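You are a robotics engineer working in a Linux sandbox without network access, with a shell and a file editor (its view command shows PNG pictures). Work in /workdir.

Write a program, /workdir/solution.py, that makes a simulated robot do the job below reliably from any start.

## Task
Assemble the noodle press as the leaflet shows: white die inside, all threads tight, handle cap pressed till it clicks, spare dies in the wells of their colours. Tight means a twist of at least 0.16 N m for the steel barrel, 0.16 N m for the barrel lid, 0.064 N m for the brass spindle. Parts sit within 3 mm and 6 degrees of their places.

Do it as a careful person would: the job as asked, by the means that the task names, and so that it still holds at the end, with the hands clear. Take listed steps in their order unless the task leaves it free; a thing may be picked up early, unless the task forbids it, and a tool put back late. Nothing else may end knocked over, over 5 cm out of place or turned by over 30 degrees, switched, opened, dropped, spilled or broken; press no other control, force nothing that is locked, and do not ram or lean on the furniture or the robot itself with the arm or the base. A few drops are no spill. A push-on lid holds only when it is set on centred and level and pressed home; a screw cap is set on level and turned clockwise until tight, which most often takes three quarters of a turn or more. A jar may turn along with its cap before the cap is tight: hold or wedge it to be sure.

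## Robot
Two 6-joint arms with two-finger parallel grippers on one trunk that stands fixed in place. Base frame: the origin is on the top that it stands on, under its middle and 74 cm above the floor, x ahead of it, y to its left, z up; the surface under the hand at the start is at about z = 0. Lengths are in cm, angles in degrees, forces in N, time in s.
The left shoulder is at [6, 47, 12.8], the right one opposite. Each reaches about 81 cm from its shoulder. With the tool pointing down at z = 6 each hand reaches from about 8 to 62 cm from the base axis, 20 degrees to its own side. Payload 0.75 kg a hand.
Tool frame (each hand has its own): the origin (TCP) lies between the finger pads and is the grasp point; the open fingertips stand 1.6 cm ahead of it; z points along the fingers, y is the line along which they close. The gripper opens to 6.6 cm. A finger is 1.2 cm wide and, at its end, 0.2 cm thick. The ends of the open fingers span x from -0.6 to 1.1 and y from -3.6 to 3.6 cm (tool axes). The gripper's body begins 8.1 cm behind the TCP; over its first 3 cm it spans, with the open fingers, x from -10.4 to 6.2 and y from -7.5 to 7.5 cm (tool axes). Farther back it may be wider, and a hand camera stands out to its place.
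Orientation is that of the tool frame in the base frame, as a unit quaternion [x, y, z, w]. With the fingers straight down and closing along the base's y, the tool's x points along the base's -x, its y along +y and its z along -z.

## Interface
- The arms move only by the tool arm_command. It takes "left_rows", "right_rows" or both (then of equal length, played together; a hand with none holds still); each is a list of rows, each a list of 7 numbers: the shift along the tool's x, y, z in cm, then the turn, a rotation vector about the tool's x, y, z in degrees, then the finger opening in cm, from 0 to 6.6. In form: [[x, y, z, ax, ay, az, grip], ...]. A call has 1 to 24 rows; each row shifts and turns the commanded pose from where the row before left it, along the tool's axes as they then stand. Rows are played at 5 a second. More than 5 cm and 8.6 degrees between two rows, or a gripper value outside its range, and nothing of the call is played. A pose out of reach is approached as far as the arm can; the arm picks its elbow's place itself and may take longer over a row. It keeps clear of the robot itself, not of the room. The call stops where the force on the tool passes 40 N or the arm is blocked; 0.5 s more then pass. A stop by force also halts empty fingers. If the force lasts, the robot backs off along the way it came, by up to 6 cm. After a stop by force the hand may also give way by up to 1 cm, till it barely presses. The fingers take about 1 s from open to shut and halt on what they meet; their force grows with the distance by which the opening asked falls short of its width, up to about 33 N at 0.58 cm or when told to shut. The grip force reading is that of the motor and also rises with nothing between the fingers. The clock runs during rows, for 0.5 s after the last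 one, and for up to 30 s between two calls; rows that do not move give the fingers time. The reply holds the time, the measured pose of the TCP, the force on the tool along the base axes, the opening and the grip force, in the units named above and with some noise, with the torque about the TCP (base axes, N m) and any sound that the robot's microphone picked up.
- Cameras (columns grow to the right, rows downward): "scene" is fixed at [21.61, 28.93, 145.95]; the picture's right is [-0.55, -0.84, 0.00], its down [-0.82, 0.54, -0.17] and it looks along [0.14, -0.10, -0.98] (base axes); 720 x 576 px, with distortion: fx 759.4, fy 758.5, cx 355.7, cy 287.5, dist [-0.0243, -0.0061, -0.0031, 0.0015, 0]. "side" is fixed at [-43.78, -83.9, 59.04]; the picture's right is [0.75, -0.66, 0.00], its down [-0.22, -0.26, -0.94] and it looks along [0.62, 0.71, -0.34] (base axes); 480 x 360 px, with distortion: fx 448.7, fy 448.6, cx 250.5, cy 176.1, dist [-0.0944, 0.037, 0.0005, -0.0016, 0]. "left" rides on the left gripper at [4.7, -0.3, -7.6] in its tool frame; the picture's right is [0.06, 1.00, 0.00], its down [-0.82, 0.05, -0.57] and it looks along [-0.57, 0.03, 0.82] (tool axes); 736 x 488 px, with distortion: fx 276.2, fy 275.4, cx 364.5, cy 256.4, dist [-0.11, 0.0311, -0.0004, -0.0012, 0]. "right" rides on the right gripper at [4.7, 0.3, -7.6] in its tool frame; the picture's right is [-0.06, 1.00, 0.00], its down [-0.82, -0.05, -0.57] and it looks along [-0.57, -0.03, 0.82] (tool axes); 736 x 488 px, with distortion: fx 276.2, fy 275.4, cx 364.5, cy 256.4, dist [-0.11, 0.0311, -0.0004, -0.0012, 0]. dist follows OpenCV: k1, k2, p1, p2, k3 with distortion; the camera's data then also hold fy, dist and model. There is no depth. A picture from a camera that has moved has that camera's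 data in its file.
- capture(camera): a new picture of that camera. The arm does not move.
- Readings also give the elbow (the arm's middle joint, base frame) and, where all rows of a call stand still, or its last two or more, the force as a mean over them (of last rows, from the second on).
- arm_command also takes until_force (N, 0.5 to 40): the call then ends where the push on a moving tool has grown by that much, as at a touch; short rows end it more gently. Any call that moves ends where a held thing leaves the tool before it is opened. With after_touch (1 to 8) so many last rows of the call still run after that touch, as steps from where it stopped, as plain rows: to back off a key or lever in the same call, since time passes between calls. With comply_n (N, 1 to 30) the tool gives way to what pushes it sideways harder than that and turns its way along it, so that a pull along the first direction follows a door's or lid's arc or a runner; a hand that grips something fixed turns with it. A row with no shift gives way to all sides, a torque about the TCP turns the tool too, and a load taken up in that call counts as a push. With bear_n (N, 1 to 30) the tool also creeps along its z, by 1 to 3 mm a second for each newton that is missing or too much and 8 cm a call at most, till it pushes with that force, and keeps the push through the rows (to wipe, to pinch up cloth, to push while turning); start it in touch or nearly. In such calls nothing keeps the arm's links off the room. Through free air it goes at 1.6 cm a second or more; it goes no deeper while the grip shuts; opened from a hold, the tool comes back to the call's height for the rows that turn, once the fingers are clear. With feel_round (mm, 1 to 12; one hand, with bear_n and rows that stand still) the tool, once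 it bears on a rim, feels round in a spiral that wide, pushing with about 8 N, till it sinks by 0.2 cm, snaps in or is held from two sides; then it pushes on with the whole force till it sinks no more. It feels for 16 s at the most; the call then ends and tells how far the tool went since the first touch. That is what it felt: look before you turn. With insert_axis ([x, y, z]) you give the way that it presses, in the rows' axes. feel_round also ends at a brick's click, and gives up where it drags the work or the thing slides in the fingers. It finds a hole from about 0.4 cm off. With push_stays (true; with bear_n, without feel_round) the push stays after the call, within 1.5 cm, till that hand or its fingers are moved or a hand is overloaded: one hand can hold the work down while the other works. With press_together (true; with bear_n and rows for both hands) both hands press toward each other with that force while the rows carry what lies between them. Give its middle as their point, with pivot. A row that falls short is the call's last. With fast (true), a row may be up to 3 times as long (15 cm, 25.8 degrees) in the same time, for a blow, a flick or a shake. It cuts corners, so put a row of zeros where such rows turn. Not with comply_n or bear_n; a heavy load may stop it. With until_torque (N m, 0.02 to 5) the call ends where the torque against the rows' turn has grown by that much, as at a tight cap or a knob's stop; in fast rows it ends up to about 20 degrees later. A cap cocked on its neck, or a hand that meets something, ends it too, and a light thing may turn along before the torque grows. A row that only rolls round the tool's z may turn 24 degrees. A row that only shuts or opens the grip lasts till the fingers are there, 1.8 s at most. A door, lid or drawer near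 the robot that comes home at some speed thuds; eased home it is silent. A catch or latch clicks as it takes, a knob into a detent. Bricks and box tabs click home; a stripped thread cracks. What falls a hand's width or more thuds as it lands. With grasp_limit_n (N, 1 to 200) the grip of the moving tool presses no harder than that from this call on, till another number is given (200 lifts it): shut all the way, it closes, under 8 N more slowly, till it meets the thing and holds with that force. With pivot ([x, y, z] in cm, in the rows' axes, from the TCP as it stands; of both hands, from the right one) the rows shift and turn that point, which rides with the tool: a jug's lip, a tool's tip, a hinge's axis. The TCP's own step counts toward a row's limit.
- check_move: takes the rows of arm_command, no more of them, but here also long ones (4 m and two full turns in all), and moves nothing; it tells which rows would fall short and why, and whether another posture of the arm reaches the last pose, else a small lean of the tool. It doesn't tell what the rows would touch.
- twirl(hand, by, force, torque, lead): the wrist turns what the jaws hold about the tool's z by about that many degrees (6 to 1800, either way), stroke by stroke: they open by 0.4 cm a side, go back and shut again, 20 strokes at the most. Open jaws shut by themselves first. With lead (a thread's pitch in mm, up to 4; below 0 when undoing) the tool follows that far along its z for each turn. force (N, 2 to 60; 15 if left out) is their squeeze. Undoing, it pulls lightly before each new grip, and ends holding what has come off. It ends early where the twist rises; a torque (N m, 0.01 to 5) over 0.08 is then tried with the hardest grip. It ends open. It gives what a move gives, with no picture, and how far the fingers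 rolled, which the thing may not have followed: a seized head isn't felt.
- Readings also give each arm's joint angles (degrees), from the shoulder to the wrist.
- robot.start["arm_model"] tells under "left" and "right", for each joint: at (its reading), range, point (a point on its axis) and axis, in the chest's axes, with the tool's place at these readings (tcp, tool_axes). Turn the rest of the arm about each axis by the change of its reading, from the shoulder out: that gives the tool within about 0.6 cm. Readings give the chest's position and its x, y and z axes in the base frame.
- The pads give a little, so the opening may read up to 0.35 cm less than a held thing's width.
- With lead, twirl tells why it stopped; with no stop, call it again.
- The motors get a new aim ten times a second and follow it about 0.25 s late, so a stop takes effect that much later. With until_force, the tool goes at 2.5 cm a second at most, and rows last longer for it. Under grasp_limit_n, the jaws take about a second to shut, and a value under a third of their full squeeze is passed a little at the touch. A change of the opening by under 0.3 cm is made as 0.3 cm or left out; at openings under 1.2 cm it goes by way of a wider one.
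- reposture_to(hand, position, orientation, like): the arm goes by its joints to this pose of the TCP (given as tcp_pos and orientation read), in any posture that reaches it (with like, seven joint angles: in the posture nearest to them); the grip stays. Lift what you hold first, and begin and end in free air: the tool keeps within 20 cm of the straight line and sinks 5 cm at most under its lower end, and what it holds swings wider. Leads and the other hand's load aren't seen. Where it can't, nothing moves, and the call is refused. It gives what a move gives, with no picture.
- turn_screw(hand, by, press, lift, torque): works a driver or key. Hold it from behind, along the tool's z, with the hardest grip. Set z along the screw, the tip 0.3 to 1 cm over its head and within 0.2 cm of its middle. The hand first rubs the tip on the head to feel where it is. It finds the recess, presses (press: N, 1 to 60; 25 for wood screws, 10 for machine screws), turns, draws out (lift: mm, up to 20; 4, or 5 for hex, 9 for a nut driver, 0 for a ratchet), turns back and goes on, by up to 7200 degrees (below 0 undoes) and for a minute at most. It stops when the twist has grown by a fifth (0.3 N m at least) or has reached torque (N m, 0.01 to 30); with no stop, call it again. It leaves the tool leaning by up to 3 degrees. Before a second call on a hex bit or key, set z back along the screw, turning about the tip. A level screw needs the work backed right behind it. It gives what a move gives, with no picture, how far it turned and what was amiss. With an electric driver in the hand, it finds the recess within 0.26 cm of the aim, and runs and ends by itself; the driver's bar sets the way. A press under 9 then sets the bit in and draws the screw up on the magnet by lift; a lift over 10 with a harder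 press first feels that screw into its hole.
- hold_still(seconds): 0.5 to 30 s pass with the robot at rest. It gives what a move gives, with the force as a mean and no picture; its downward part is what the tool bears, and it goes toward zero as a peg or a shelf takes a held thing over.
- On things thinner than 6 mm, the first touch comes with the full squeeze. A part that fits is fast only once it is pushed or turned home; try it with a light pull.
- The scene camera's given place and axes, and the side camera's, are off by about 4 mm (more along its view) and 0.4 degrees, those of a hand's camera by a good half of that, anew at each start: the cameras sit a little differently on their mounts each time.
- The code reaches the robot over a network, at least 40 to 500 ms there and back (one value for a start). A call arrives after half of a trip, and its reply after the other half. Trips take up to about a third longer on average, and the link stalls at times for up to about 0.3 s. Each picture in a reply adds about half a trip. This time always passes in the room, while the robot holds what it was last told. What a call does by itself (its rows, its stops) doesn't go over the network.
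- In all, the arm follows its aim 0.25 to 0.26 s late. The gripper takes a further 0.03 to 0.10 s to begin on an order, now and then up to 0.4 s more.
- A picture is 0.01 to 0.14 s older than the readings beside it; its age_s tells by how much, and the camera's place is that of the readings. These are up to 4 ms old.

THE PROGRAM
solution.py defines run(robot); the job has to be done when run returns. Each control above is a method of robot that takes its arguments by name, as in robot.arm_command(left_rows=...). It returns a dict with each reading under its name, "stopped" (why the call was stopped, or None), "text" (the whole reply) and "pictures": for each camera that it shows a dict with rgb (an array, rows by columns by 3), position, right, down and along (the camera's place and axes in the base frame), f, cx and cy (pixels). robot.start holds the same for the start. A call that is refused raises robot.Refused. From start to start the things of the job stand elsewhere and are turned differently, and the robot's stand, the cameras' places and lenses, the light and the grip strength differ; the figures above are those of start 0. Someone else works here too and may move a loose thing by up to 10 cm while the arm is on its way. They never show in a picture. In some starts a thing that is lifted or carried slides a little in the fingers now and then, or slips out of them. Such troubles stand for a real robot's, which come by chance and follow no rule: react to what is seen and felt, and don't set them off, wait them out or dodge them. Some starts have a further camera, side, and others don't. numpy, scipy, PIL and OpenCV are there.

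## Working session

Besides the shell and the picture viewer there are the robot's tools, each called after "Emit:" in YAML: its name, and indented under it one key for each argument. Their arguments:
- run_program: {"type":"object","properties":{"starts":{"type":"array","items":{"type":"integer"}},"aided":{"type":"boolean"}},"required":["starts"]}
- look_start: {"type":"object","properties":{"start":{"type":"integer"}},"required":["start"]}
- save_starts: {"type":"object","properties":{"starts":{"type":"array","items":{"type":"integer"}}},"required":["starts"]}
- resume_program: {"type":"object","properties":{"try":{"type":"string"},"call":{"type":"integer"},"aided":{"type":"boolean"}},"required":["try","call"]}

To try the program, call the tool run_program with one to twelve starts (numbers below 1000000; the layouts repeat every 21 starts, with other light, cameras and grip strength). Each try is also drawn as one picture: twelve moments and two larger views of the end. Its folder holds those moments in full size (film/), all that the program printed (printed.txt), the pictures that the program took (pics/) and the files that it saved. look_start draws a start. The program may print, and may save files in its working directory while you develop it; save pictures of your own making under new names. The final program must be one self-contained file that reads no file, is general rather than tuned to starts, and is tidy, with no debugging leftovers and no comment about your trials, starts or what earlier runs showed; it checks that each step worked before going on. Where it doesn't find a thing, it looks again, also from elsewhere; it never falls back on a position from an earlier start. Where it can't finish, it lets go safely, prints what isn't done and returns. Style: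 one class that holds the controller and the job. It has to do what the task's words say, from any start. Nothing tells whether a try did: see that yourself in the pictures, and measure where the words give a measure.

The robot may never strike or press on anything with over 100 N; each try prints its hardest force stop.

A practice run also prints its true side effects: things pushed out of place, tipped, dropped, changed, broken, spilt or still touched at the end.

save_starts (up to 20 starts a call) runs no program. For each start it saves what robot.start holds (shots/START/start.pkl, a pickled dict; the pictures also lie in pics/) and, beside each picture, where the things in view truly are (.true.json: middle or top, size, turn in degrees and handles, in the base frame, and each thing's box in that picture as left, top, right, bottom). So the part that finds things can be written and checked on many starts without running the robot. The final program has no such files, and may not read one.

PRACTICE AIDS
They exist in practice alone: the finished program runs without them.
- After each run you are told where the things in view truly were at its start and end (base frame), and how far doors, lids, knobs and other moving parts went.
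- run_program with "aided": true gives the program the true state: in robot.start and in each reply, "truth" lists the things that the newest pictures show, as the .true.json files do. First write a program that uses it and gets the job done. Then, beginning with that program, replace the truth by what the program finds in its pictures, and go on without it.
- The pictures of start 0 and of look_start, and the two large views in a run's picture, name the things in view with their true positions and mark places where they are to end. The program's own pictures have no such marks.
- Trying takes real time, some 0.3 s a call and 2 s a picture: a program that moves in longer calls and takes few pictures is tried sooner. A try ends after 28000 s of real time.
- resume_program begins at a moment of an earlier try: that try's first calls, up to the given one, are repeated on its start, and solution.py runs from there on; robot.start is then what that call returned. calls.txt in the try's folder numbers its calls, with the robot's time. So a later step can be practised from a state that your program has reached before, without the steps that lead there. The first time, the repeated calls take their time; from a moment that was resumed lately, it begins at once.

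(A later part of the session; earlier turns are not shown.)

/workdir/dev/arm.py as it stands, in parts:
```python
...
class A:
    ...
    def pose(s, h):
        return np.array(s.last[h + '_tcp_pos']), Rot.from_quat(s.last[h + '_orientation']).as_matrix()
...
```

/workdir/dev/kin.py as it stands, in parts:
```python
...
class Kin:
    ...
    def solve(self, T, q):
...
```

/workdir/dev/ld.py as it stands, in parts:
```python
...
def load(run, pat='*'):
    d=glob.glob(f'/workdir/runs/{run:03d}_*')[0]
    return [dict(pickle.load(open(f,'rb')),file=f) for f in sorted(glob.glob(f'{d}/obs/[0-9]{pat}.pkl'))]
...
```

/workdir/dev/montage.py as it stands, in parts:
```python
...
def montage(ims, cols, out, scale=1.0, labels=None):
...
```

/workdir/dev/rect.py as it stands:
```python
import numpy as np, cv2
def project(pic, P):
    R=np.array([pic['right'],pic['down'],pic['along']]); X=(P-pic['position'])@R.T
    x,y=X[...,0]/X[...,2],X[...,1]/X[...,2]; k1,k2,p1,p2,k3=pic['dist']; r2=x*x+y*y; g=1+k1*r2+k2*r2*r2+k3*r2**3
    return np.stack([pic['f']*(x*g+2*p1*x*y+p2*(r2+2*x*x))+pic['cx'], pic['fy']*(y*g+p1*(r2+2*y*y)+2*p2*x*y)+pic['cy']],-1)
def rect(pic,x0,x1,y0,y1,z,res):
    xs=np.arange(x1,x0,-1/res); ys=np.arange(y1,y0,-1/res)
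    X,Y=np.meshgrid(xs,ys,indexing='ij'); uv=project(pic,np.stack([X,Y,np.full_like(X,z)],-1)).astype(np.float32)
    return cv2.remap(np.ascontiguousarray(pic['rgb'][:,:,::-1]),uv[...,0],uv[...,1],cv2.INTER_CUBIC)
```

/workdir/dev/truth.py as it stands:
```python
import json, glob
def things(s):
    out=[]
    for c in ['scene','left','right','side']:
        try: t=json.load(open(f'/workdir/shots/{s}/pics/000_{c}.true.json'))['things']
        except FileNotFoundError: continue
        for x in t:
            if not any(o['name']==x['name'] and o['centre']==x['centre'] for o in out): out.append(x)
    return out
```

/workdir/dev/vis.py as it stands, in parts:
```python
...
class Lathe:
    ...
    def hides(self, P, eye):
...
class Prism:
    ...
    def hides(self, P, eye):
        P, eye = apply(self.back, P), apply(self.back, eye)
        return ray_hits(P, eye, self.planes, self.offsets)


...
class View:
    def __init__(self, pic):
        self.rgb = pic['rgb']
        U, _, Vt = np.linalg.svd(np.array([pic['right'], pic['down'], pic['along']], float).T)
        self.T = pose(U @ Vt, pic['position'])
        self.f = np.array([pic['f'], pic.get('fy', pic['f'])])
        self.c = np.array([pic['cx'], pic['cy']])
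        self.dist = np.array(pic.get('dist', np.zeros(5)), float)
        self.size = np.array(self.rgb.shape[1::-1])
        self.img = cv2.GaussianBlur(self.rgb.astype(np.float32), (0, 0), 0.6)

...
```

```bash
mkdir -p /workdir/src && cd /workdir/src && cat > a_geometry.py <<'E'
"""Assembles the noodle press with two soft arms, guided by their hand cameras.

Lengths are in cm and angles in degrees.  A pose is a 4 x 4 matrix in the base frame.
"""
from itertools import product
from types import SimpleNamespace as Record

import cv2
import numpy as np
from scipy.optimize import least_squares
from scipy.spatial.transform import Rotation


# ---------------------------------------------------------------- poses

def turn(axis, angle):
    """Pose, or stack of poses, turned about the x (0), y (1) or z (2) axis."""
    a = np.radians(angle)
    i, j = (axis + 1) % 3, (axis + 2) % 3
    T = np.tile(np.eye(4), np.shape(a) + (1, 1))
    T[..., i, i] = T[..., j, j] = np.cos(a)
    T[..., j, i], T[..., i, j] = np.sin(a), -np.sin(a)
    return T


def rx(angle):
    return turn(0, angle)


def ry(angle):
    return turn(1, angle)


def rz(angle):
    return turn(2, angle)


def shift(x=0.0, y=0.0, z=0.0):
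    T = np.eye(4)
    T[:3, 3] = x, y, z
    return T


def nudge(step):
    """Pose of a shift and a rotation vector."""
    T = shift(*step[:3])
    T[:3, :3] = cv2.Rodrigues(np.radians(np.array(step[3:], float)))[0]
    return T


def step_of(T):
    """Shift and rotation vector of a pose."""
    return np.concatenate([T[..., :3, 3], Rotation.from_matrix(T[..., :3, :3]).as_rotvec(degrees=True)], -1)


def inv(T):
    return np.linalg.inv(T)


def apply(T, points):
    return np.asarray(points, float) @ np.swapaxes(T[..., :3, :3], -1, -2) + (
        T[..., None, :3, 3] if np.ndim(points) > 1 else T[..., :3, 3])


def norm(v):
    return np.linalg.norm(v, axis=-1)


def unit(v):
    return v / (norm(v)[..., None] + 1e-12)


def wrap(angle, period=360):
    return (angle + period / 2) % period - period / 2


def heading(v):
    return np.degrees(np.arctan2(v[..., 1], v[..., 0]))


def tilt(T):
    """Angle between a pose's z and the vertical."""
    return np.degrees(np.arccos(np.clip(T[..., 2, 2], -1, 1)))


def about(point, T):
    """The motion T, carried out about a point with the base's axes."""
    return shift(*point) @ T @ shift(*-np.asarray(point))


def between(A, B, share):
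    """Pose that far along the straight way from A to B."""
    return A @ nudge(share * step_of(inv(A) @ B))


DOWN = ry(180)


# ---------------------------------------------------------------- solids

def lathe(outline, at=np.eye(4), mute=()):
    """Solid of revolution; its (r, z) outline runs counter-clockwise.  Muted corners show no edge."""
    a = np.array(outline, float)
    b = np.roll(a, -1, 0)
    along = unit(b - a)
    normal = np.stack([along[:, 1], -along[:, 0]], 1)
    shown = a[:, 0] > 0
    shown[list(mute)] = False
    middle = (a[:, 1].min() + a[:, 1].max()) / 2
    return Record(at=at, back=inv(at), a=a, b=b, normal=normal, shown=shown, real=a[:, 0] + b[:, 0] > 0,
                  sharp=(normal * np.roll(normal, 1, 0)).sum(1) < 0.9, centre=np.array([0, 0, middle]),
                  radius=np.hypot(a[:, 0], a[:, 1] - middle).max(),
                  edges=lathe_edges, hides=lathe_hides, gap=lathe_gap, corners=lathe_corners)


def lathe_edges(s, eye, step):
    points, ways, outs = [np.zeros((0, 3))], [np.zeros((0, 3))], [np.zeros((0, 3))]
    for i in np.flatnonzero(s.shown):
        r, z = s.a[i]
        count = int(np.clip(2 * np.pi * r / step, 10, 120))
        angle = (np.arange(count) + 0.37 * i) * 2 * np.pi / count
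        c, n, one = np.cos(angle), np.sin(angle), np.ones(count)
        to_eye = np.stack([eye[0] * c + eye[1] * n - r, (eye[2] - z) * one], 1)
        before, after = to_eye @ s.normal[i - 1] > 0, to_eye @ s.normal[i] > 0
        keep = before | after if s.sharp[i] else before != after
        out = unit(s.normal[i - 1] + s.normal[i])
        points.append(np.stack([r * c, r * n, z * one], 1)[keep])
        ways.append(np.stack([-n, c, 0 * one], 1)[keep])
        outs.append(np.stack([out[0] * c, out[0] * n, out[1] * one], 1)[keep])
    for a, b, out in zip(s.a, s.b, s.normal):
        count = int(norm(b - a) / step + 0.7)
        if out[0] < 0.05 or not count:
            continue
        c = (a[0] - out[1] * (eye[2] - a[1]) / out[0]) / (norm(eye[:2]) + 1e-9)
        for side in (-1, 1) if abs(c) < 1 else ():
            angle = np.arctan2(eye[1], eye[0]) + side * np.arccos(c)
            plane = np.array([[np.cos(angle), np.sin(angle), 0], [0, 0, 1]])
            points.append((a + np.outer((np.arange(count) + 0.5) / count, b - a)) @ plane)
            ways.append(np.tile(unit(b - a) @ plane, (count, 1)))
            outs.append(np.tile(out @ plane, (count, 1)))
    return np.vstack(points), np.vstack(ways), np.vstack(outs)


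def lathe_hides(s, points, eye):
    (x, y, z), (dx, dy, dz) = points.T[:, :, None], (eye - points).T[:, :, None]
    a, b = s.a[s.real], s.b[s.real]
    flat = np.abs(a[:, 1] - b[:, 1]) < 1e-6
    with np.errstate(all='ignore'):
        t = (a[flat, 1] - z) / dz
        r = np.hypot(x + t * dx, y + t * dy)
        hit = ((t > 0) & (t < 1) & ((r - a[flat, 0]) * (r - b[flat, 0]) <= 0)).any(1)
        a, b = a[~flat], b[~flat]
        slope = (b[:, 0] - a[:, 0]) / (b[:, 1] - a[:, 1])
        r, dr = a[:, 0] + slope * (z - a[:, 1]), slope * dz
        square, linear = dx * dx + dy * dy - dr * dr, x * dx + y * dy - r * dr
        root = np.sqrt(linear ** 2 - square * (x * x + y * y - r * r))
        for t in ((-linear - root) / square, (-linear + root) / square):
            hit |= ((t > 0) & (t < 1) & ((z + t * dz - a[:, 1]) * (z + t * dz - b[:, 1]) <= 0)).any(1)
    return hit


def lathe_gap(s, points):
    a, way = s.a[s.real], (s.b - s.a)[s.real]
    d = np.stack([norm(points[:, :2]), points[:, 2]], 1)[:, None] - a
    gap = norm(d - np.clip((d * way).sum(2) / (way * way).sum(1), 0, 1)[..., None] * way).min(1)
    crossed = ((d[..., 1] < 0) != (d[..., 1] < way[:, 1])) & (
        (d[..., 0] * way[:, 1] - d[..., 1] * way[:, 0]) * way[:, 1] < 0)
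    return np.where(crossed.sum(1) % 2, -gap, gap)


def lathe_corners(s):
    rings = [apply(rz(np.arange(0, 360, 45 if r < 1.4 else 18)), [r, 0, z]) for r, z in s.a if r > 0]
    return np.vstack(rings)


def prism(polygon, low, high, at=np.eye(4), mute=(), floor=True):
    """Convex prism over a counter-clockwise polygon.  Muted sides show no edge."""
    a = np.array(polygon, float)
    b = np.roll(a, -1, 0)
    along = unit(b - a)
    normal = np.stack([along[:, 1], -along[:, 0], 0 * along[:, 0]], 1)
    shown = np.ones(len(a), bool)
    shown[list(mute)] = False
    return Record(at=at, back=inv(at), a=a, b=b, z=(low, high), shown=shown, floor=floor,
                  planes=np.vstack([normal, [[0, 0, -1], [0, 0, 1]]]),
                  offsets=np.r_[(normal[:, :2] * a).sum(1), -low, high],
                  centre=np.r_[a.mean(0), (low + high) / 2],
                  radius=np.hypot(norm(a - a.mean(0)).max(), (high - low) / 2),
                  edges=prism_edges, hides=prism_hides, gap=prism_gap, corners=prism_corners)


def prism_edges(s, eye, step):
    front = s.planes @ eye > s.offsets
    lines = []
    for i in np.flatnonzero(s.shown):
        for cap in (-2, -1) if s.floor else (-1,):
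            if front[i] or front[cap]:
                lines.append((np.r_[s.a[i], s.z[cap]], np.r_[s.b[i], s.z[cap]], s.planes[i] + s.planes[cap]))
        j = (i - 1) % len(s.a)
        if s.shown[j] and (front[i] != front[j] or front[i] and s.planes[i] @ s.planes[j] < 0.7):
            lines.append((np.r_[s.a[i], s.z[0]], np.r_[s.a[i], s.z[1]], s.planes[i] + s.planes[j]))
    a, b, out = np.reshape(lines, (-1, 3, 3)).transpose(1, 0, 2)
    counts = (norm(b - a) / step + 0.6).astype(int)
    line = np.repeat(np.arange(len(a)), counts)
    share = (np.arange(len(line)) - (np.cumsum(counts) - counts)[line] + 0.5) / counts[line]
    return a[line] + share[:, None] * (b - a)[line], unit(b - a)[line], unit(out)[line]


def prism_hides(s, points, eye):
    gap, rate = s.offsets - points @ s.planes.T, (eye - points) @ s.planes.T
    t = gap / np.where(np.abs(rate) < 1e-9, 1e-9, rate)
    return np.where(rate < -1e-9, t, 0).max(1, initial=0) < np.where(rate >= -1e-9, t, 1).min(1, initial=1)


def prism_gap(s, points):
    return (points @ s.planes.T - s.offsets).max(1)


def prism_corners(s):
    return np.array([np.r_[corner, z] for corner in s.a for z in s.z])


def rectangle(x0, x1, y0, y1, radius=0):
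    corners = (x1 - radius, y1 - radius), (x0 + radius, y1 - radius), (x0 + radius, y0 + radius), (x1 - radius, y0 + radius)
    return [(x + radius * np.cos(a), y + radius * np.sin(a)) for k, (x, y) in enumerate(corners)
            for a in np.radians(90 * k + np.linspace(0, 90, 5 if radius else 1))]


def hexagon(radius):
    return [(radius * np.cos(a), radius * np.sin(a)) for a in np.radians(np.arange(30, 390, 60))]


def posed(thing, T):
    """The thing as it would be at the pose T."""
    return Record(**{**vars(thing), 'T': T})


def corners(thing):
    """Points on a thing's corners and rims, in its own frame."""
    return np.vstack([apply(s.at, s.corners(s)) for s in thing.shape])


def gaps(things, points, far=4.0):
    """Distance of each point from the nearest of the things, up to far."""
    flat = points.reshape(-1, 3)
    gap = np.full(len(flat), far)
    for thing in things:
        for s in thing.shape:
            centre = apply(thing.T @ s.at, s.centre)
            near = np.flatnonzero(((flat - centre) ** 2).sum(1) < (s.radius + far) ** 2)
            if len(near):
                gap[near] = np.minimum(gap[near], s.gap(s, apply(s.back @ inv(thing.T), flat[near])))
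    return gap.reshape(points.shape[:-1])


def hidden(things, points, eye):
    """Which points lie behind any of the things, as seen from eye."""
    out = np.zeros(len(points), bool)
    way = eye - points
    length = (way * way).sum(1)
    for thing in things:
        for s in thing.shape:
            to_centre = apply(thing.T @ s.at, s.centre) - points
            share = np.clip((to_centre * way).sum(1) / length, 0, 1)
            near = np.flatnonzero((norm(share[:, None] * way - to_centre) < s.radius) & ~out)
            if len(near):
                back = s.back @ inv(thing.T)
                out[near] = s.hides(s, apply(back, points[near]), apply(back, eye))
    return out


def edges(thing, eye, step):
    """Points on the edges of a thing that face eye, their directions, and points just off the surface."""
    found = []
    for s in thing.shape:
        T = thing.T @ s.at
        points, ways, outs = s.edges(s, apply(inv(T), eye), step)
        points = apply(T, points)
        found.append((points, ways @ T[:3, :3].T, points + 0.02 * outs @ T[:3, :3].T + 0.05 * unit(eye - points)))
    return [np.vstack(column) for column in zip(*found)]
E
cat > b_parts.py <<'E'


# ---------------------------------------------------------------- the press and its parts

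PLATE = 1.3             # height of the foot's plate
SPAN = 7.6              # from the press's axis to each pillar
WELLS = {'red': (-8.8, 6.6), 'green': (-8.8, 0), 'yellow': (-8.8, -6.6)}
ROD = [(0, 1.2), (0.44, 1.2), (0.44, 2.6), (0.56, 2.6), (0.56, 5.6), (0.36, 5.8), (0, 5.8)]

# Each shape stands on its origin, the way up that it has in the press; the foot's origin is on the press's axis.
SHAPES = {
    'board': [prism(rectangle(-17, 17, -37, 37), 0, 1.2, floor=False)],
    'foot': [prism(rectangle(-11.8, 6, -10, 10, 1.8), 0, PLATE - 0.07, floor=False),
             lathe([(3.03, 0), (3.24, 0), (3.24, 0.47), (3.03, 0.47)], shift(z=PLATE)),
             *[lathe([(0.63, 0), (1.25, 0), (1.25, 1.4), (0.63, 1.4)], shift(0, y, PLATE), mute=[0])
               for y in (-SPAN, SPAN)],
             *[lathe([(0, 0), (2.5, 0), (2.5, 0.54), (2.28, 0.54), (2.28, 0.08), (0, 0.08)], shift(*xy, PLATE))
               for xy in WELLS.values()]],
    'holder': [lathe([(0.6, 0), (1.3, 0), (1.3, 1.2), (0.6, 1.2)], mute=[0])],
    'bowl': [lathe([(0, 0), (2.8, 0), (2.85, 0.3), (4.0, 1.3), (4.97, 2.6), (5.38, 3.87), (5.25, 4.1),
                    (4.67, 2.7), (3.7, 1.5), (2.39, 0.65), (0, 0.65)])],
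    'pillar': [lathe([(0, 0), (0.41, 0), (0.49, 0.15), (0.49, 1.13), (0.9, 1.13), (0.9, 5.77), (0.49, 5.77),
                      (0.49, 6.75), (0.41, 6.9), (0, 6.9)])],
    'bridge': [lathe([(1.68, 0), (3.1, 0), (3.1, 1.03), (2.44, 1.03), (2.44, 1.75), (2.26, 1.75), (2.26, 1.01),
                      (1.68, 1.01)]),
               *[lathe([(0.56, 0), (1.5, 0), (1.5, 1.03), (0.56, 1.03)], shift(x)) for x in (-SPAN, SPAN)],
               *[prism(rectangle(x, x + 4, -1.185, 1.185), 0, 1.031, mute=[1, 3]) for x in (-6.7, 2.7)]],
    'die': [lathe([(0, 0), (2, 0), (2.1, 0.1), (2.1, 1.5), (2, 1.6), (0, 1.6)])],
    'barrel': [lathe([(2.55, 0), (2.83, 0), (2.83, 1.27), (2.41, 1.42), (2.41, 5.8), (2.26, 5.8), (2.26, 0.9),
                      (2.55, 0.9)])],
    'piston': [lathe([(0, 0), (1.98, 0), (2.1, 0.12), (2.1, 0.88), (1.98, 1), (0.7, 1), (0.7, 3.68), (0.58, 3.8),
                      (0, 3.8)])],
    'lid': [lathe([(2.5, 0), (2.89, 0), (2.89, 1.29), (2.69, 1.51), (1.2, 1.51), (1.2, 2.3), (0.76, 2.3), (0.76, 1),
                   (2.5, 1)])],
    'spindle': [lathe([(0, 0), (0.41, 0), (0.58, 0.25), (0.58, 2.65), (1.28, 2.65), (1.28, 3.84), (0.67, 3.84),
                       (0.67, 4.91), (0.41, 4.91), (0.41, 5.55), (0.27, 5.8), (0, 5.8)])],
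    'handle': [lathe([(0.7, 0), (1.25, 0), (1.25, 1.2), (0.7, 1.2)], mute=[0, 3]),
               *[lathe(ROD, shift(z=0.6) @ ry(a), mute=[1]) for a in (-90, 90)]],
    'cap': [lathe([(0, 0), (1, 0), (1, 1.2), (0.7, 1.5), (0, 1.5)])],
}


def thing(kind, T=None, name=None):
    return Record(kind=kind, name=name or kind, shape=SHAPES[kind], T=T)
E
cat > c_vision.py <<'E'


# ---------------------------------------------------------------- pictures

def make_view(picture):
    u, _, vt = np.linalg.svd(np.array([picture['right'], picture['down'], picture['along']], float).T)
    T = shift(*picture['position'])
    T[:3, :3] = u @ vt
    image = cv2.GaussianBlur(picture['rgb'].astype(np.float32), (0, 0), 0.6)
    return Record(T=T, image=image, free=np.ones(image.shape[:2], np.uint8),
                  focal=np.array([picture['f'], picture.get('fy', picture['f'])]),
                  centre=np.array([picture['cx'], picture['cy']]),
                  lens=np.array(picture.get('dist', np.zeros(5)), float))


def pixels(view, points):
    """Where points of the base frame show in a view."""
    local = apply(inv(view.T), points)
    depth = np.maximum(local[..., 2], 1e-3)
    x, y = local[..., 0] / depth, local[..., 1] / depth
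    k1, k2, p1, p2, k3 = view.lens
    r2 = np.minimum(x * x + y * y, 9)
    gain = 1 + r2 * (k1 + r2 * (k2 + r2 * k3))
    return np.stack([x * gain + 2 * p1 * x * y + p2 * (r2 + 2 * x * x),
                     y * gain + p1 * (r2 + 2 * y * y) + 2 * p2 * x * y], -1) * view.focal + view.centre


def shown(view, uv):
    """Which pixels lie in the picture and off the fingers."""
    size = np.array(view.free.shape[::-1])
    at = np.clip(uv, 0, size - 1).round().astype(int)
    return ((uv > 3) & (uv < size - 4)).all(-1) & (view.free[at[..., 1], at[..., 0]] > 0)


def sample(image, uv):
    return cv2.remap(image, np.clip(uv, -1e4, 1e4).astype(np.float32), None, cv2.INTER_CUBIC,
                     borderMode=cv2.BORDER_REPLICATE)


def outline(view, things, hiders=(), spacing=4):
    """The edge points of things that a view shows, with their pixels and the edges' normals there."""
    eye = view.T[:3, 3]
    found = [edges(t, eye, spacing * norm(t.T[:3, 3] - eye) / view.focal[0]) for t in things]
    points, ways, off = (np.vstack(column) for column in zip(*found))
    uv = pixels(view, points)
    keep = shown(view, uv)
    keep[keep] = ~hidden([*things, *hiders], off[keep], eye)
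    along = unit(pixels(view, points[keep] + 0.01 * ways[keep]) - uv[keep])
    return points[keep], uv[keep], np.stack([-along[:, 1], along[:, 0]], 1)


def edge_peaks(view, uv, normals, reach):
    """Offsets and strengths of the clearest picture edges along each normal."""
    offsets = np.arange(-reach - 1, reach + 1.1, 0.5)
    line = uv[:, None] + offsets[:, None] * normals[:, None]
    side = (normals[:, ::-1] * [1.2, -1.2])[:, None]
    left, middle, right = (sample(view.image, line + k * side) for k in (-1, 0, 1))
    mean = (left + middle + right) / 3
    across = np.sqrt(((mean[:, 2:] - mean[:, :-2]) ** 2).mean(2))
    along = np.sqrt(((right - left)[:, 2:-2] ** 2).mean(2)) / 2.4
    a, b, c = across[:, :-2], across[:, 1:-1], across[:, 2:]
    peak = (b > a) & (b >= c)
    where = np.where(peak, offsets[2:-2] + 0.25 * (a - c) / np.minimum(a - 2 * b + c, -1e-6), 0)
    contrast = np.maximum(b - 1.5 * along, 0) / (2 + 0.03 * mean[:, 2:-2].mean(2))
    strength = peak * contrast ** 2 / (1 + contrast ** 2) * (1 + 0.15 * np.log1p(contrast))
    best = np.argsort(-strength, 1)[:, :4]
    return np.take_along_axis(where, best, 1), np.take_along_axis(strength, best, 1)


def match(where, strength, expected, blur):
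    """For each model edge, the offset of the picture edge near it and the trust in that."""
    weight = strength * np.exp(-0.5 * ((where - expected[:, None]) / blur) ** 2)
    total = weight.sum(1)
    return (weight * where).sum(1) / (total + 1e-9), total / (total + 0.15)


def fit(things, views, frame, spread, hiders=(), blurs=(4, 2.5, 1.5, 1, 0.7), start=np.zeros(6)):
    """Moves things as one till their edges lie on those of the views.

    spread tells how far they may be off, as a shift and a turn in frame.  The result holds the
    motion, the share of edges that were matched, their count and the fit's information matrix.
    """
    prior = np.diag(1 / np.array(spread, float) ** 2)
    step, axes = np.array(start, float), frame[:3, :3]
    for blur in blurs:
        motion = frame @ nudge(step) @ inv(frame)
        moved = [posed(t, motion @ t.T) for t in things]
        rows = []
        for view in views:
            points, uv, normals = outline(view, moved, hiders)
            if len(points):
                slope = np.stack([((pixels(view, points + 1e-3 * a) - uv) * normals).sum(1) for a in axes.T], 1) / 1e-3
                lever = apply(inv(frame), points) - step[:3]
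                rows.append((np.hstack([slope, np.radians(np.cross(lever, slope))]),
                             *edge_peaks(view, uv, normals, int(2.5 * blur + 1))))
        if not rows:
            return Record(motion=np.eye(4), step=step, score=0, count=0, information=prior)
        slopes, where, strength = (np.vstack(column) for column in zip(*rows))
        change = np.zeros(6)
        for _ in range(6):
            offset, trust = match(where, strength, slopes @ change, blur)
            weighted = slopes.T * trust / (2 * blur) ** 2
            change = np.linalg.solve(weighted @ slopes + prior, weighted @ offset - prior @ step)
        step = step + change
    trust = match(where, strength, slopes @ change, 0.8)[1]
    return Record(motion=frame @ nudge(step) @ inv(frame), step=step, score=trust.mean(), count=len(trust),
                  information=weighted @ slopes + prior)


def edge_field(image):
    """Per pixel, the direction of the edge through it (doubled, as a vector) times its clearness."""
    gx, gy = (cv2.Sobel(image, cv2.CV_32F, *order, scale=0.125) for order in ((1, 0), (0, 1)))
    field = np.stack([(gx * gx - gy * gy).mean(2), (2 * gx * gy).mean(2)], -1)
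    return field / ((gx * gx + gy * gy).mean(2) + (2 + 0.03 * image.mean(2)) ** 2)[..., None]


def aim_view(view, things, reach):
    """Turns a view whose direction is up to reach pixels off, so that it meets the things' edges."""
    field = cv2.GaussianBlur(edge_field(view.image) * view.free[..., None], (0, 0), 2)
    field = np.pad(field, ((reach, reach), (reach, reach), (0, 0)))
    best = -np.inf
    for roll in np.arange(-8, 8.1, 2):
        _, uv, normals = outline(posed(view, view.T @ rz(roll)), things, spacing=6)
        votes = np.zeros((2 * reach + 1, 2 * reach + 1), np.float32)
        for (u, v), (c, s) in zip(uv.round().astype(int), normals):
            votes += field[v:v + 2 * reach + 1, u:u + 2 * reach + 1] @ np.float32([c * c - s * s, 2 * c * s])
        if len(uv) and votes.max() > best:
            best, seen = votes.max(), (roll, uv.mean(0), np.unravel_index(votes.argmax(), votes.shape))
    if best > -np.inf:
        roll, middle, (v, u) = seen
        was, now = (unit(np.r_[(p - view.centre) / view.focal, 1]) for p in (middle, middle + [u - reach, v - reach]))
        view.T = view.T @ rz(roll) @ nudge(np.r_[0, 0, 0, np.degrees(np.cross(now, was))])
E
cat > e_arm.py <<'E'


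# ---------------------------------------------------------------- arm and hand

OPEN = 6.6
TIPS = 1.6              # how far the fingertips stand ahead of the TCP
PLAY = np.array([0.4, 2.0, 0.9, 0.45, 0.6, 0.5])         # how far a joint's aim moves before the joint turns back
SAG = np.array([0, -0.6, 0.2, 0.25, 0, 0])               # aim minus angle in the middle of that play
LOWEST = np.array([-110, -60, 11, -100, 14, -168])
HIGHEST = np.array([110, 77, 152, 100, 120, 168])

# Corners of a shut finger, on the side of +y.
FINGER = np.array([(-0.3, 0, 1.6), (0.9, 0, 1.6), (-0.3, 0.3, 1.6), (0.9, 0.3, 1.6),
                   (-2.8, 0, -5.5), (2.8, 0, -5.5), (-2.8, 4.2, -5.5), (2.8, 4.2, -5.5),
                   (-2.8, 0, -8.1), (2.8, 0, -8.1), (-2.8, 4.2, -8.1), (2.8, 4.2, -8.1)])


def links(arm, q):
    """Poses of elbow, wrist and tool at the joint angles q."""
    q = np.moveaxis(q, -1, 0)
    elbow = shift(*arm.shoulder) @ rz(q[0]) @ ry(q[1]) @ shift(z=arm.lengths[0])
    wrist = elbow @ ry(q[2]) @ shift(z=arm.lengths[1])
    return elbow, wrist, wrist @ rz(q[3]) @ ry(q[4]) @ rz(q[5]) @ shift(z=arm.lengths[2])


def forward(arm, q):
    return links(arm, q)[2]


def inverse(arm, T):
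    """Joint angles of a tool pose, with the elbow up; a pose out of reach gets a straight arm."""
    upper, fore, hand = arm.lengths
    way = T[..., :3, 3] - hand * T[..., :3, 2] - arm.shoulder
    bend = np.arccos(np.clip((norm(way) ** 2 - upper ** 2 - fore ** 2) / (2 * upper * fore), -1, 1))
    lift = np.arctan2(norm(way[..., :2]), way[..., 2]) - np.arctan2(fore * np.sin(bend), upper + fore * np.cos(bend))
    rest = ry(-np.degrees(lift + bend)) @ rz(-heading(way)) @ T
    return np.degrees(np.stack([np.radians(heading(way)), lift, bend, np.arctan2(rest[..., 1, 2], rest[..., 0, 2]),
                                np.arccos(np.clip(rest[..., 2, 2], -1, 1)),
                                np.arctan2(rest[..., 2, 1], -rest[..., 2, 0])], -1))


def strain(arm, T):
    """How awkward a true tool pose is for the arm; infinite where it is out of reach."""
    q = inverse(arm, T) - arm.offset
    room = np.minimum(q - LOWEST, HIGHEST - q)
    cost = (np.maximum(1 - room / [20, 10, 16, 60, 20, 40], 0) ** 2).sum(-1)
    return np.where((room > 0).all(-1), cost, np.inf)


def block(corner, other, spacing):
    return np.array(list(product(*[np.linspace(a, b, int(np.ceil(abs(b - a) / spacing)) + 1)
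                                   for a, b in zip(corner, other)])))


def hand_balls(width):
    """Balls (x, y, z, radius) that fill the hand, in the tool frame."""
    finger = []
    for z in (1.5, 1.1, 0.5, -0.3, -1.3, -2.5, -4, -5.5, -7):
        low, high, thick = (np.interp(-z, [-TIPS, 5.5], FINGER[rows, axis]) for rows, axis in (([0, 4], 0), ([1, 5], 0), ([2, 6], 1)))
        radius = min(thick / 2, TIPS - z, 1.0)
        for x, y in product(np.linspace(low + radius, high - radius, 3), (radius, thick - radius)):
            finger.append((x, y + width / 2, z, radius))
    body = np.vstack([block((-2.2, -4.2, -9.4), (2.2, 4.2, -12), 2.2), block((-9.1, -1.2, -9.6), (-4, 1.2, -12), 2.6),
                      block((4.9, -0.8, -7.6), (4.9, 0.8, -9), 2)])
    wrist = [(0, 0, z, 3.8) for z in (-14, -17, -20)]
    return np.vstack([finger, np.array(finger) * [1, -1, 1, 1], np.c_[body, np.full(len(body), 1.4)], wrist])
E
python3 - <<'E'
import pickle,sys
src=''.join(open(f).read() for f in ('a_geometry.py','b_parts.py','c_vision.py','e_arm.py')); exec(src)
np.set_printoptions(linewidth=200,suppress=True,precision=3)
for s in (0,7):
  S=pickle.load(open(f'../shots/{s}/start.pkl','rb'))
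  for h in ('left','right'):
    m=S['arm_model'][h]; P=np.array(m['point']); L=[norm(P[3]-P[1]),norm(P[5]-P[3]),norm(np.array(m['tcp'])-P[5])]
    arm=Record(shoulder=P[1]+S['chest position'],lengths=L,offset=np.zeros(6))
    T=shift(*S[h+'_tcp_pos']); T[:3,:3]=Rotation.from_quat(S[h+'_orientation']).as_matrix()
    q=inverse(arm,T); print(arm.shoulder,np.array(L),q,S[h+'_joint angles'],np.abs(forward(arm,q)-T).max())
print(len(hand_balls(3)))
print([pickle.load(open(f'../shots/{s}/start.pkl','rb'))['chest position'] for s in range(0,12)])
E
```

```text
[ 6.01 46.98 12.8 ] [30.593 29.999 19.981] [-22.404  19.233  69.096   0.144  92.226 -22.285] [22.4, 8.1, 0.0, 80.2, -0.1, 92.4, 22.3] 7.105427357601002e-15
[  6.01 -47.02  12.8 ] [30.591 30.003 19.983] [ 55.319  47.891  24.657  -0.016 108.278  55.2  ] [55.3, 36.9, 0.0, 35.5, 0.0, 108.5, 55.1] 7.105427357601002e-15
[ 6.   46.99 12.81] [30.592 29.998 19.981] [-50.465  21.249  58.539   0.027 100.784 -50.575] [50.5, 10.1, 0.0, 69.6, -0.1, 100.8, 50.6] 3.552713678800501e-15
[  6.   -47.01  12.81] [30.587 29.996 19.971] [52.946 33.644 48.352  0.067 98.485 52.841] [53.0, 22.4, 0.0, 59.6, 0.0, 98.6, 52.9] 8.881784197001252e-15
172
[[0.01, -0.02, 12.8], [0.01, -0.0, 12.8], [0.01, -0.01, 12.79], [0.01, -0.01, 12.81], [-0.02, -0.0, 12.8], [0.01, -0.02, 12.79], [-0.01, 0.0, 12.8], [0.0, -0.01, 12.81], [0.01, -0.0, 12.79], [-0.0, -0.0, 12.79], [0.0, 0.0, 12.8], [0.0, 0.02, 12.79]]
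```

```bash
cd /workdir && python3 - <<'E'
import sys; sys.path.insert(0,'dev')
from truth import things
seen=set()
for s in range(40):
    for t in things(s):
        if any(k in t['name'] for k in ('leaflet','foot','board','shirt')):
            k=(t['name'],tuple(t['centre']),tuple(t['size']),t['yaw'],t['tilt'])
            if k not in seen: seen.add(k); print(s,k)
import json; print(json.load(open('shots/0/pics/000_scene.true.json')).keys())
E
python3 - <<'E'
import sys; sys.path.insert(0,'/workdir/dev')
from rect import *; from montage import *; import pickle
ims=[]
for s in (0,5,13):
    S=pickle.load(open(f'/workdir/shots/{s}/start.pkl','rb')); ims.append(rect(S['pictures']['scene'],-10,80,-65,75,1.2,4.5))
montage(ims,3,'/workdir/out/m.png')
E
```

```text
0 ('noodle press leaflet', (61.9, 38.8, 13.3), (42.0, 19.3, 26.5), -90.0, 0)
0 ('press foot', (39.1, 8.8, 2.6), (20.0, 17.8, 2.7), -90.0, 0)
1 ('pastry board', (34.5, 8.8, 1.7), (74.0, 34.0, 3.4), -90.0, 0)
5 ('press foot', (39.1, 3.8, 2.6), (20.0, 17.8, 2.7), -90.0, 0)
5 ('pastry board', (34.5, 3.8, 1.7), (74.0, 34.0, 3.4), -90.0, 0)
dict_keys(['time_s', 'things'])
```

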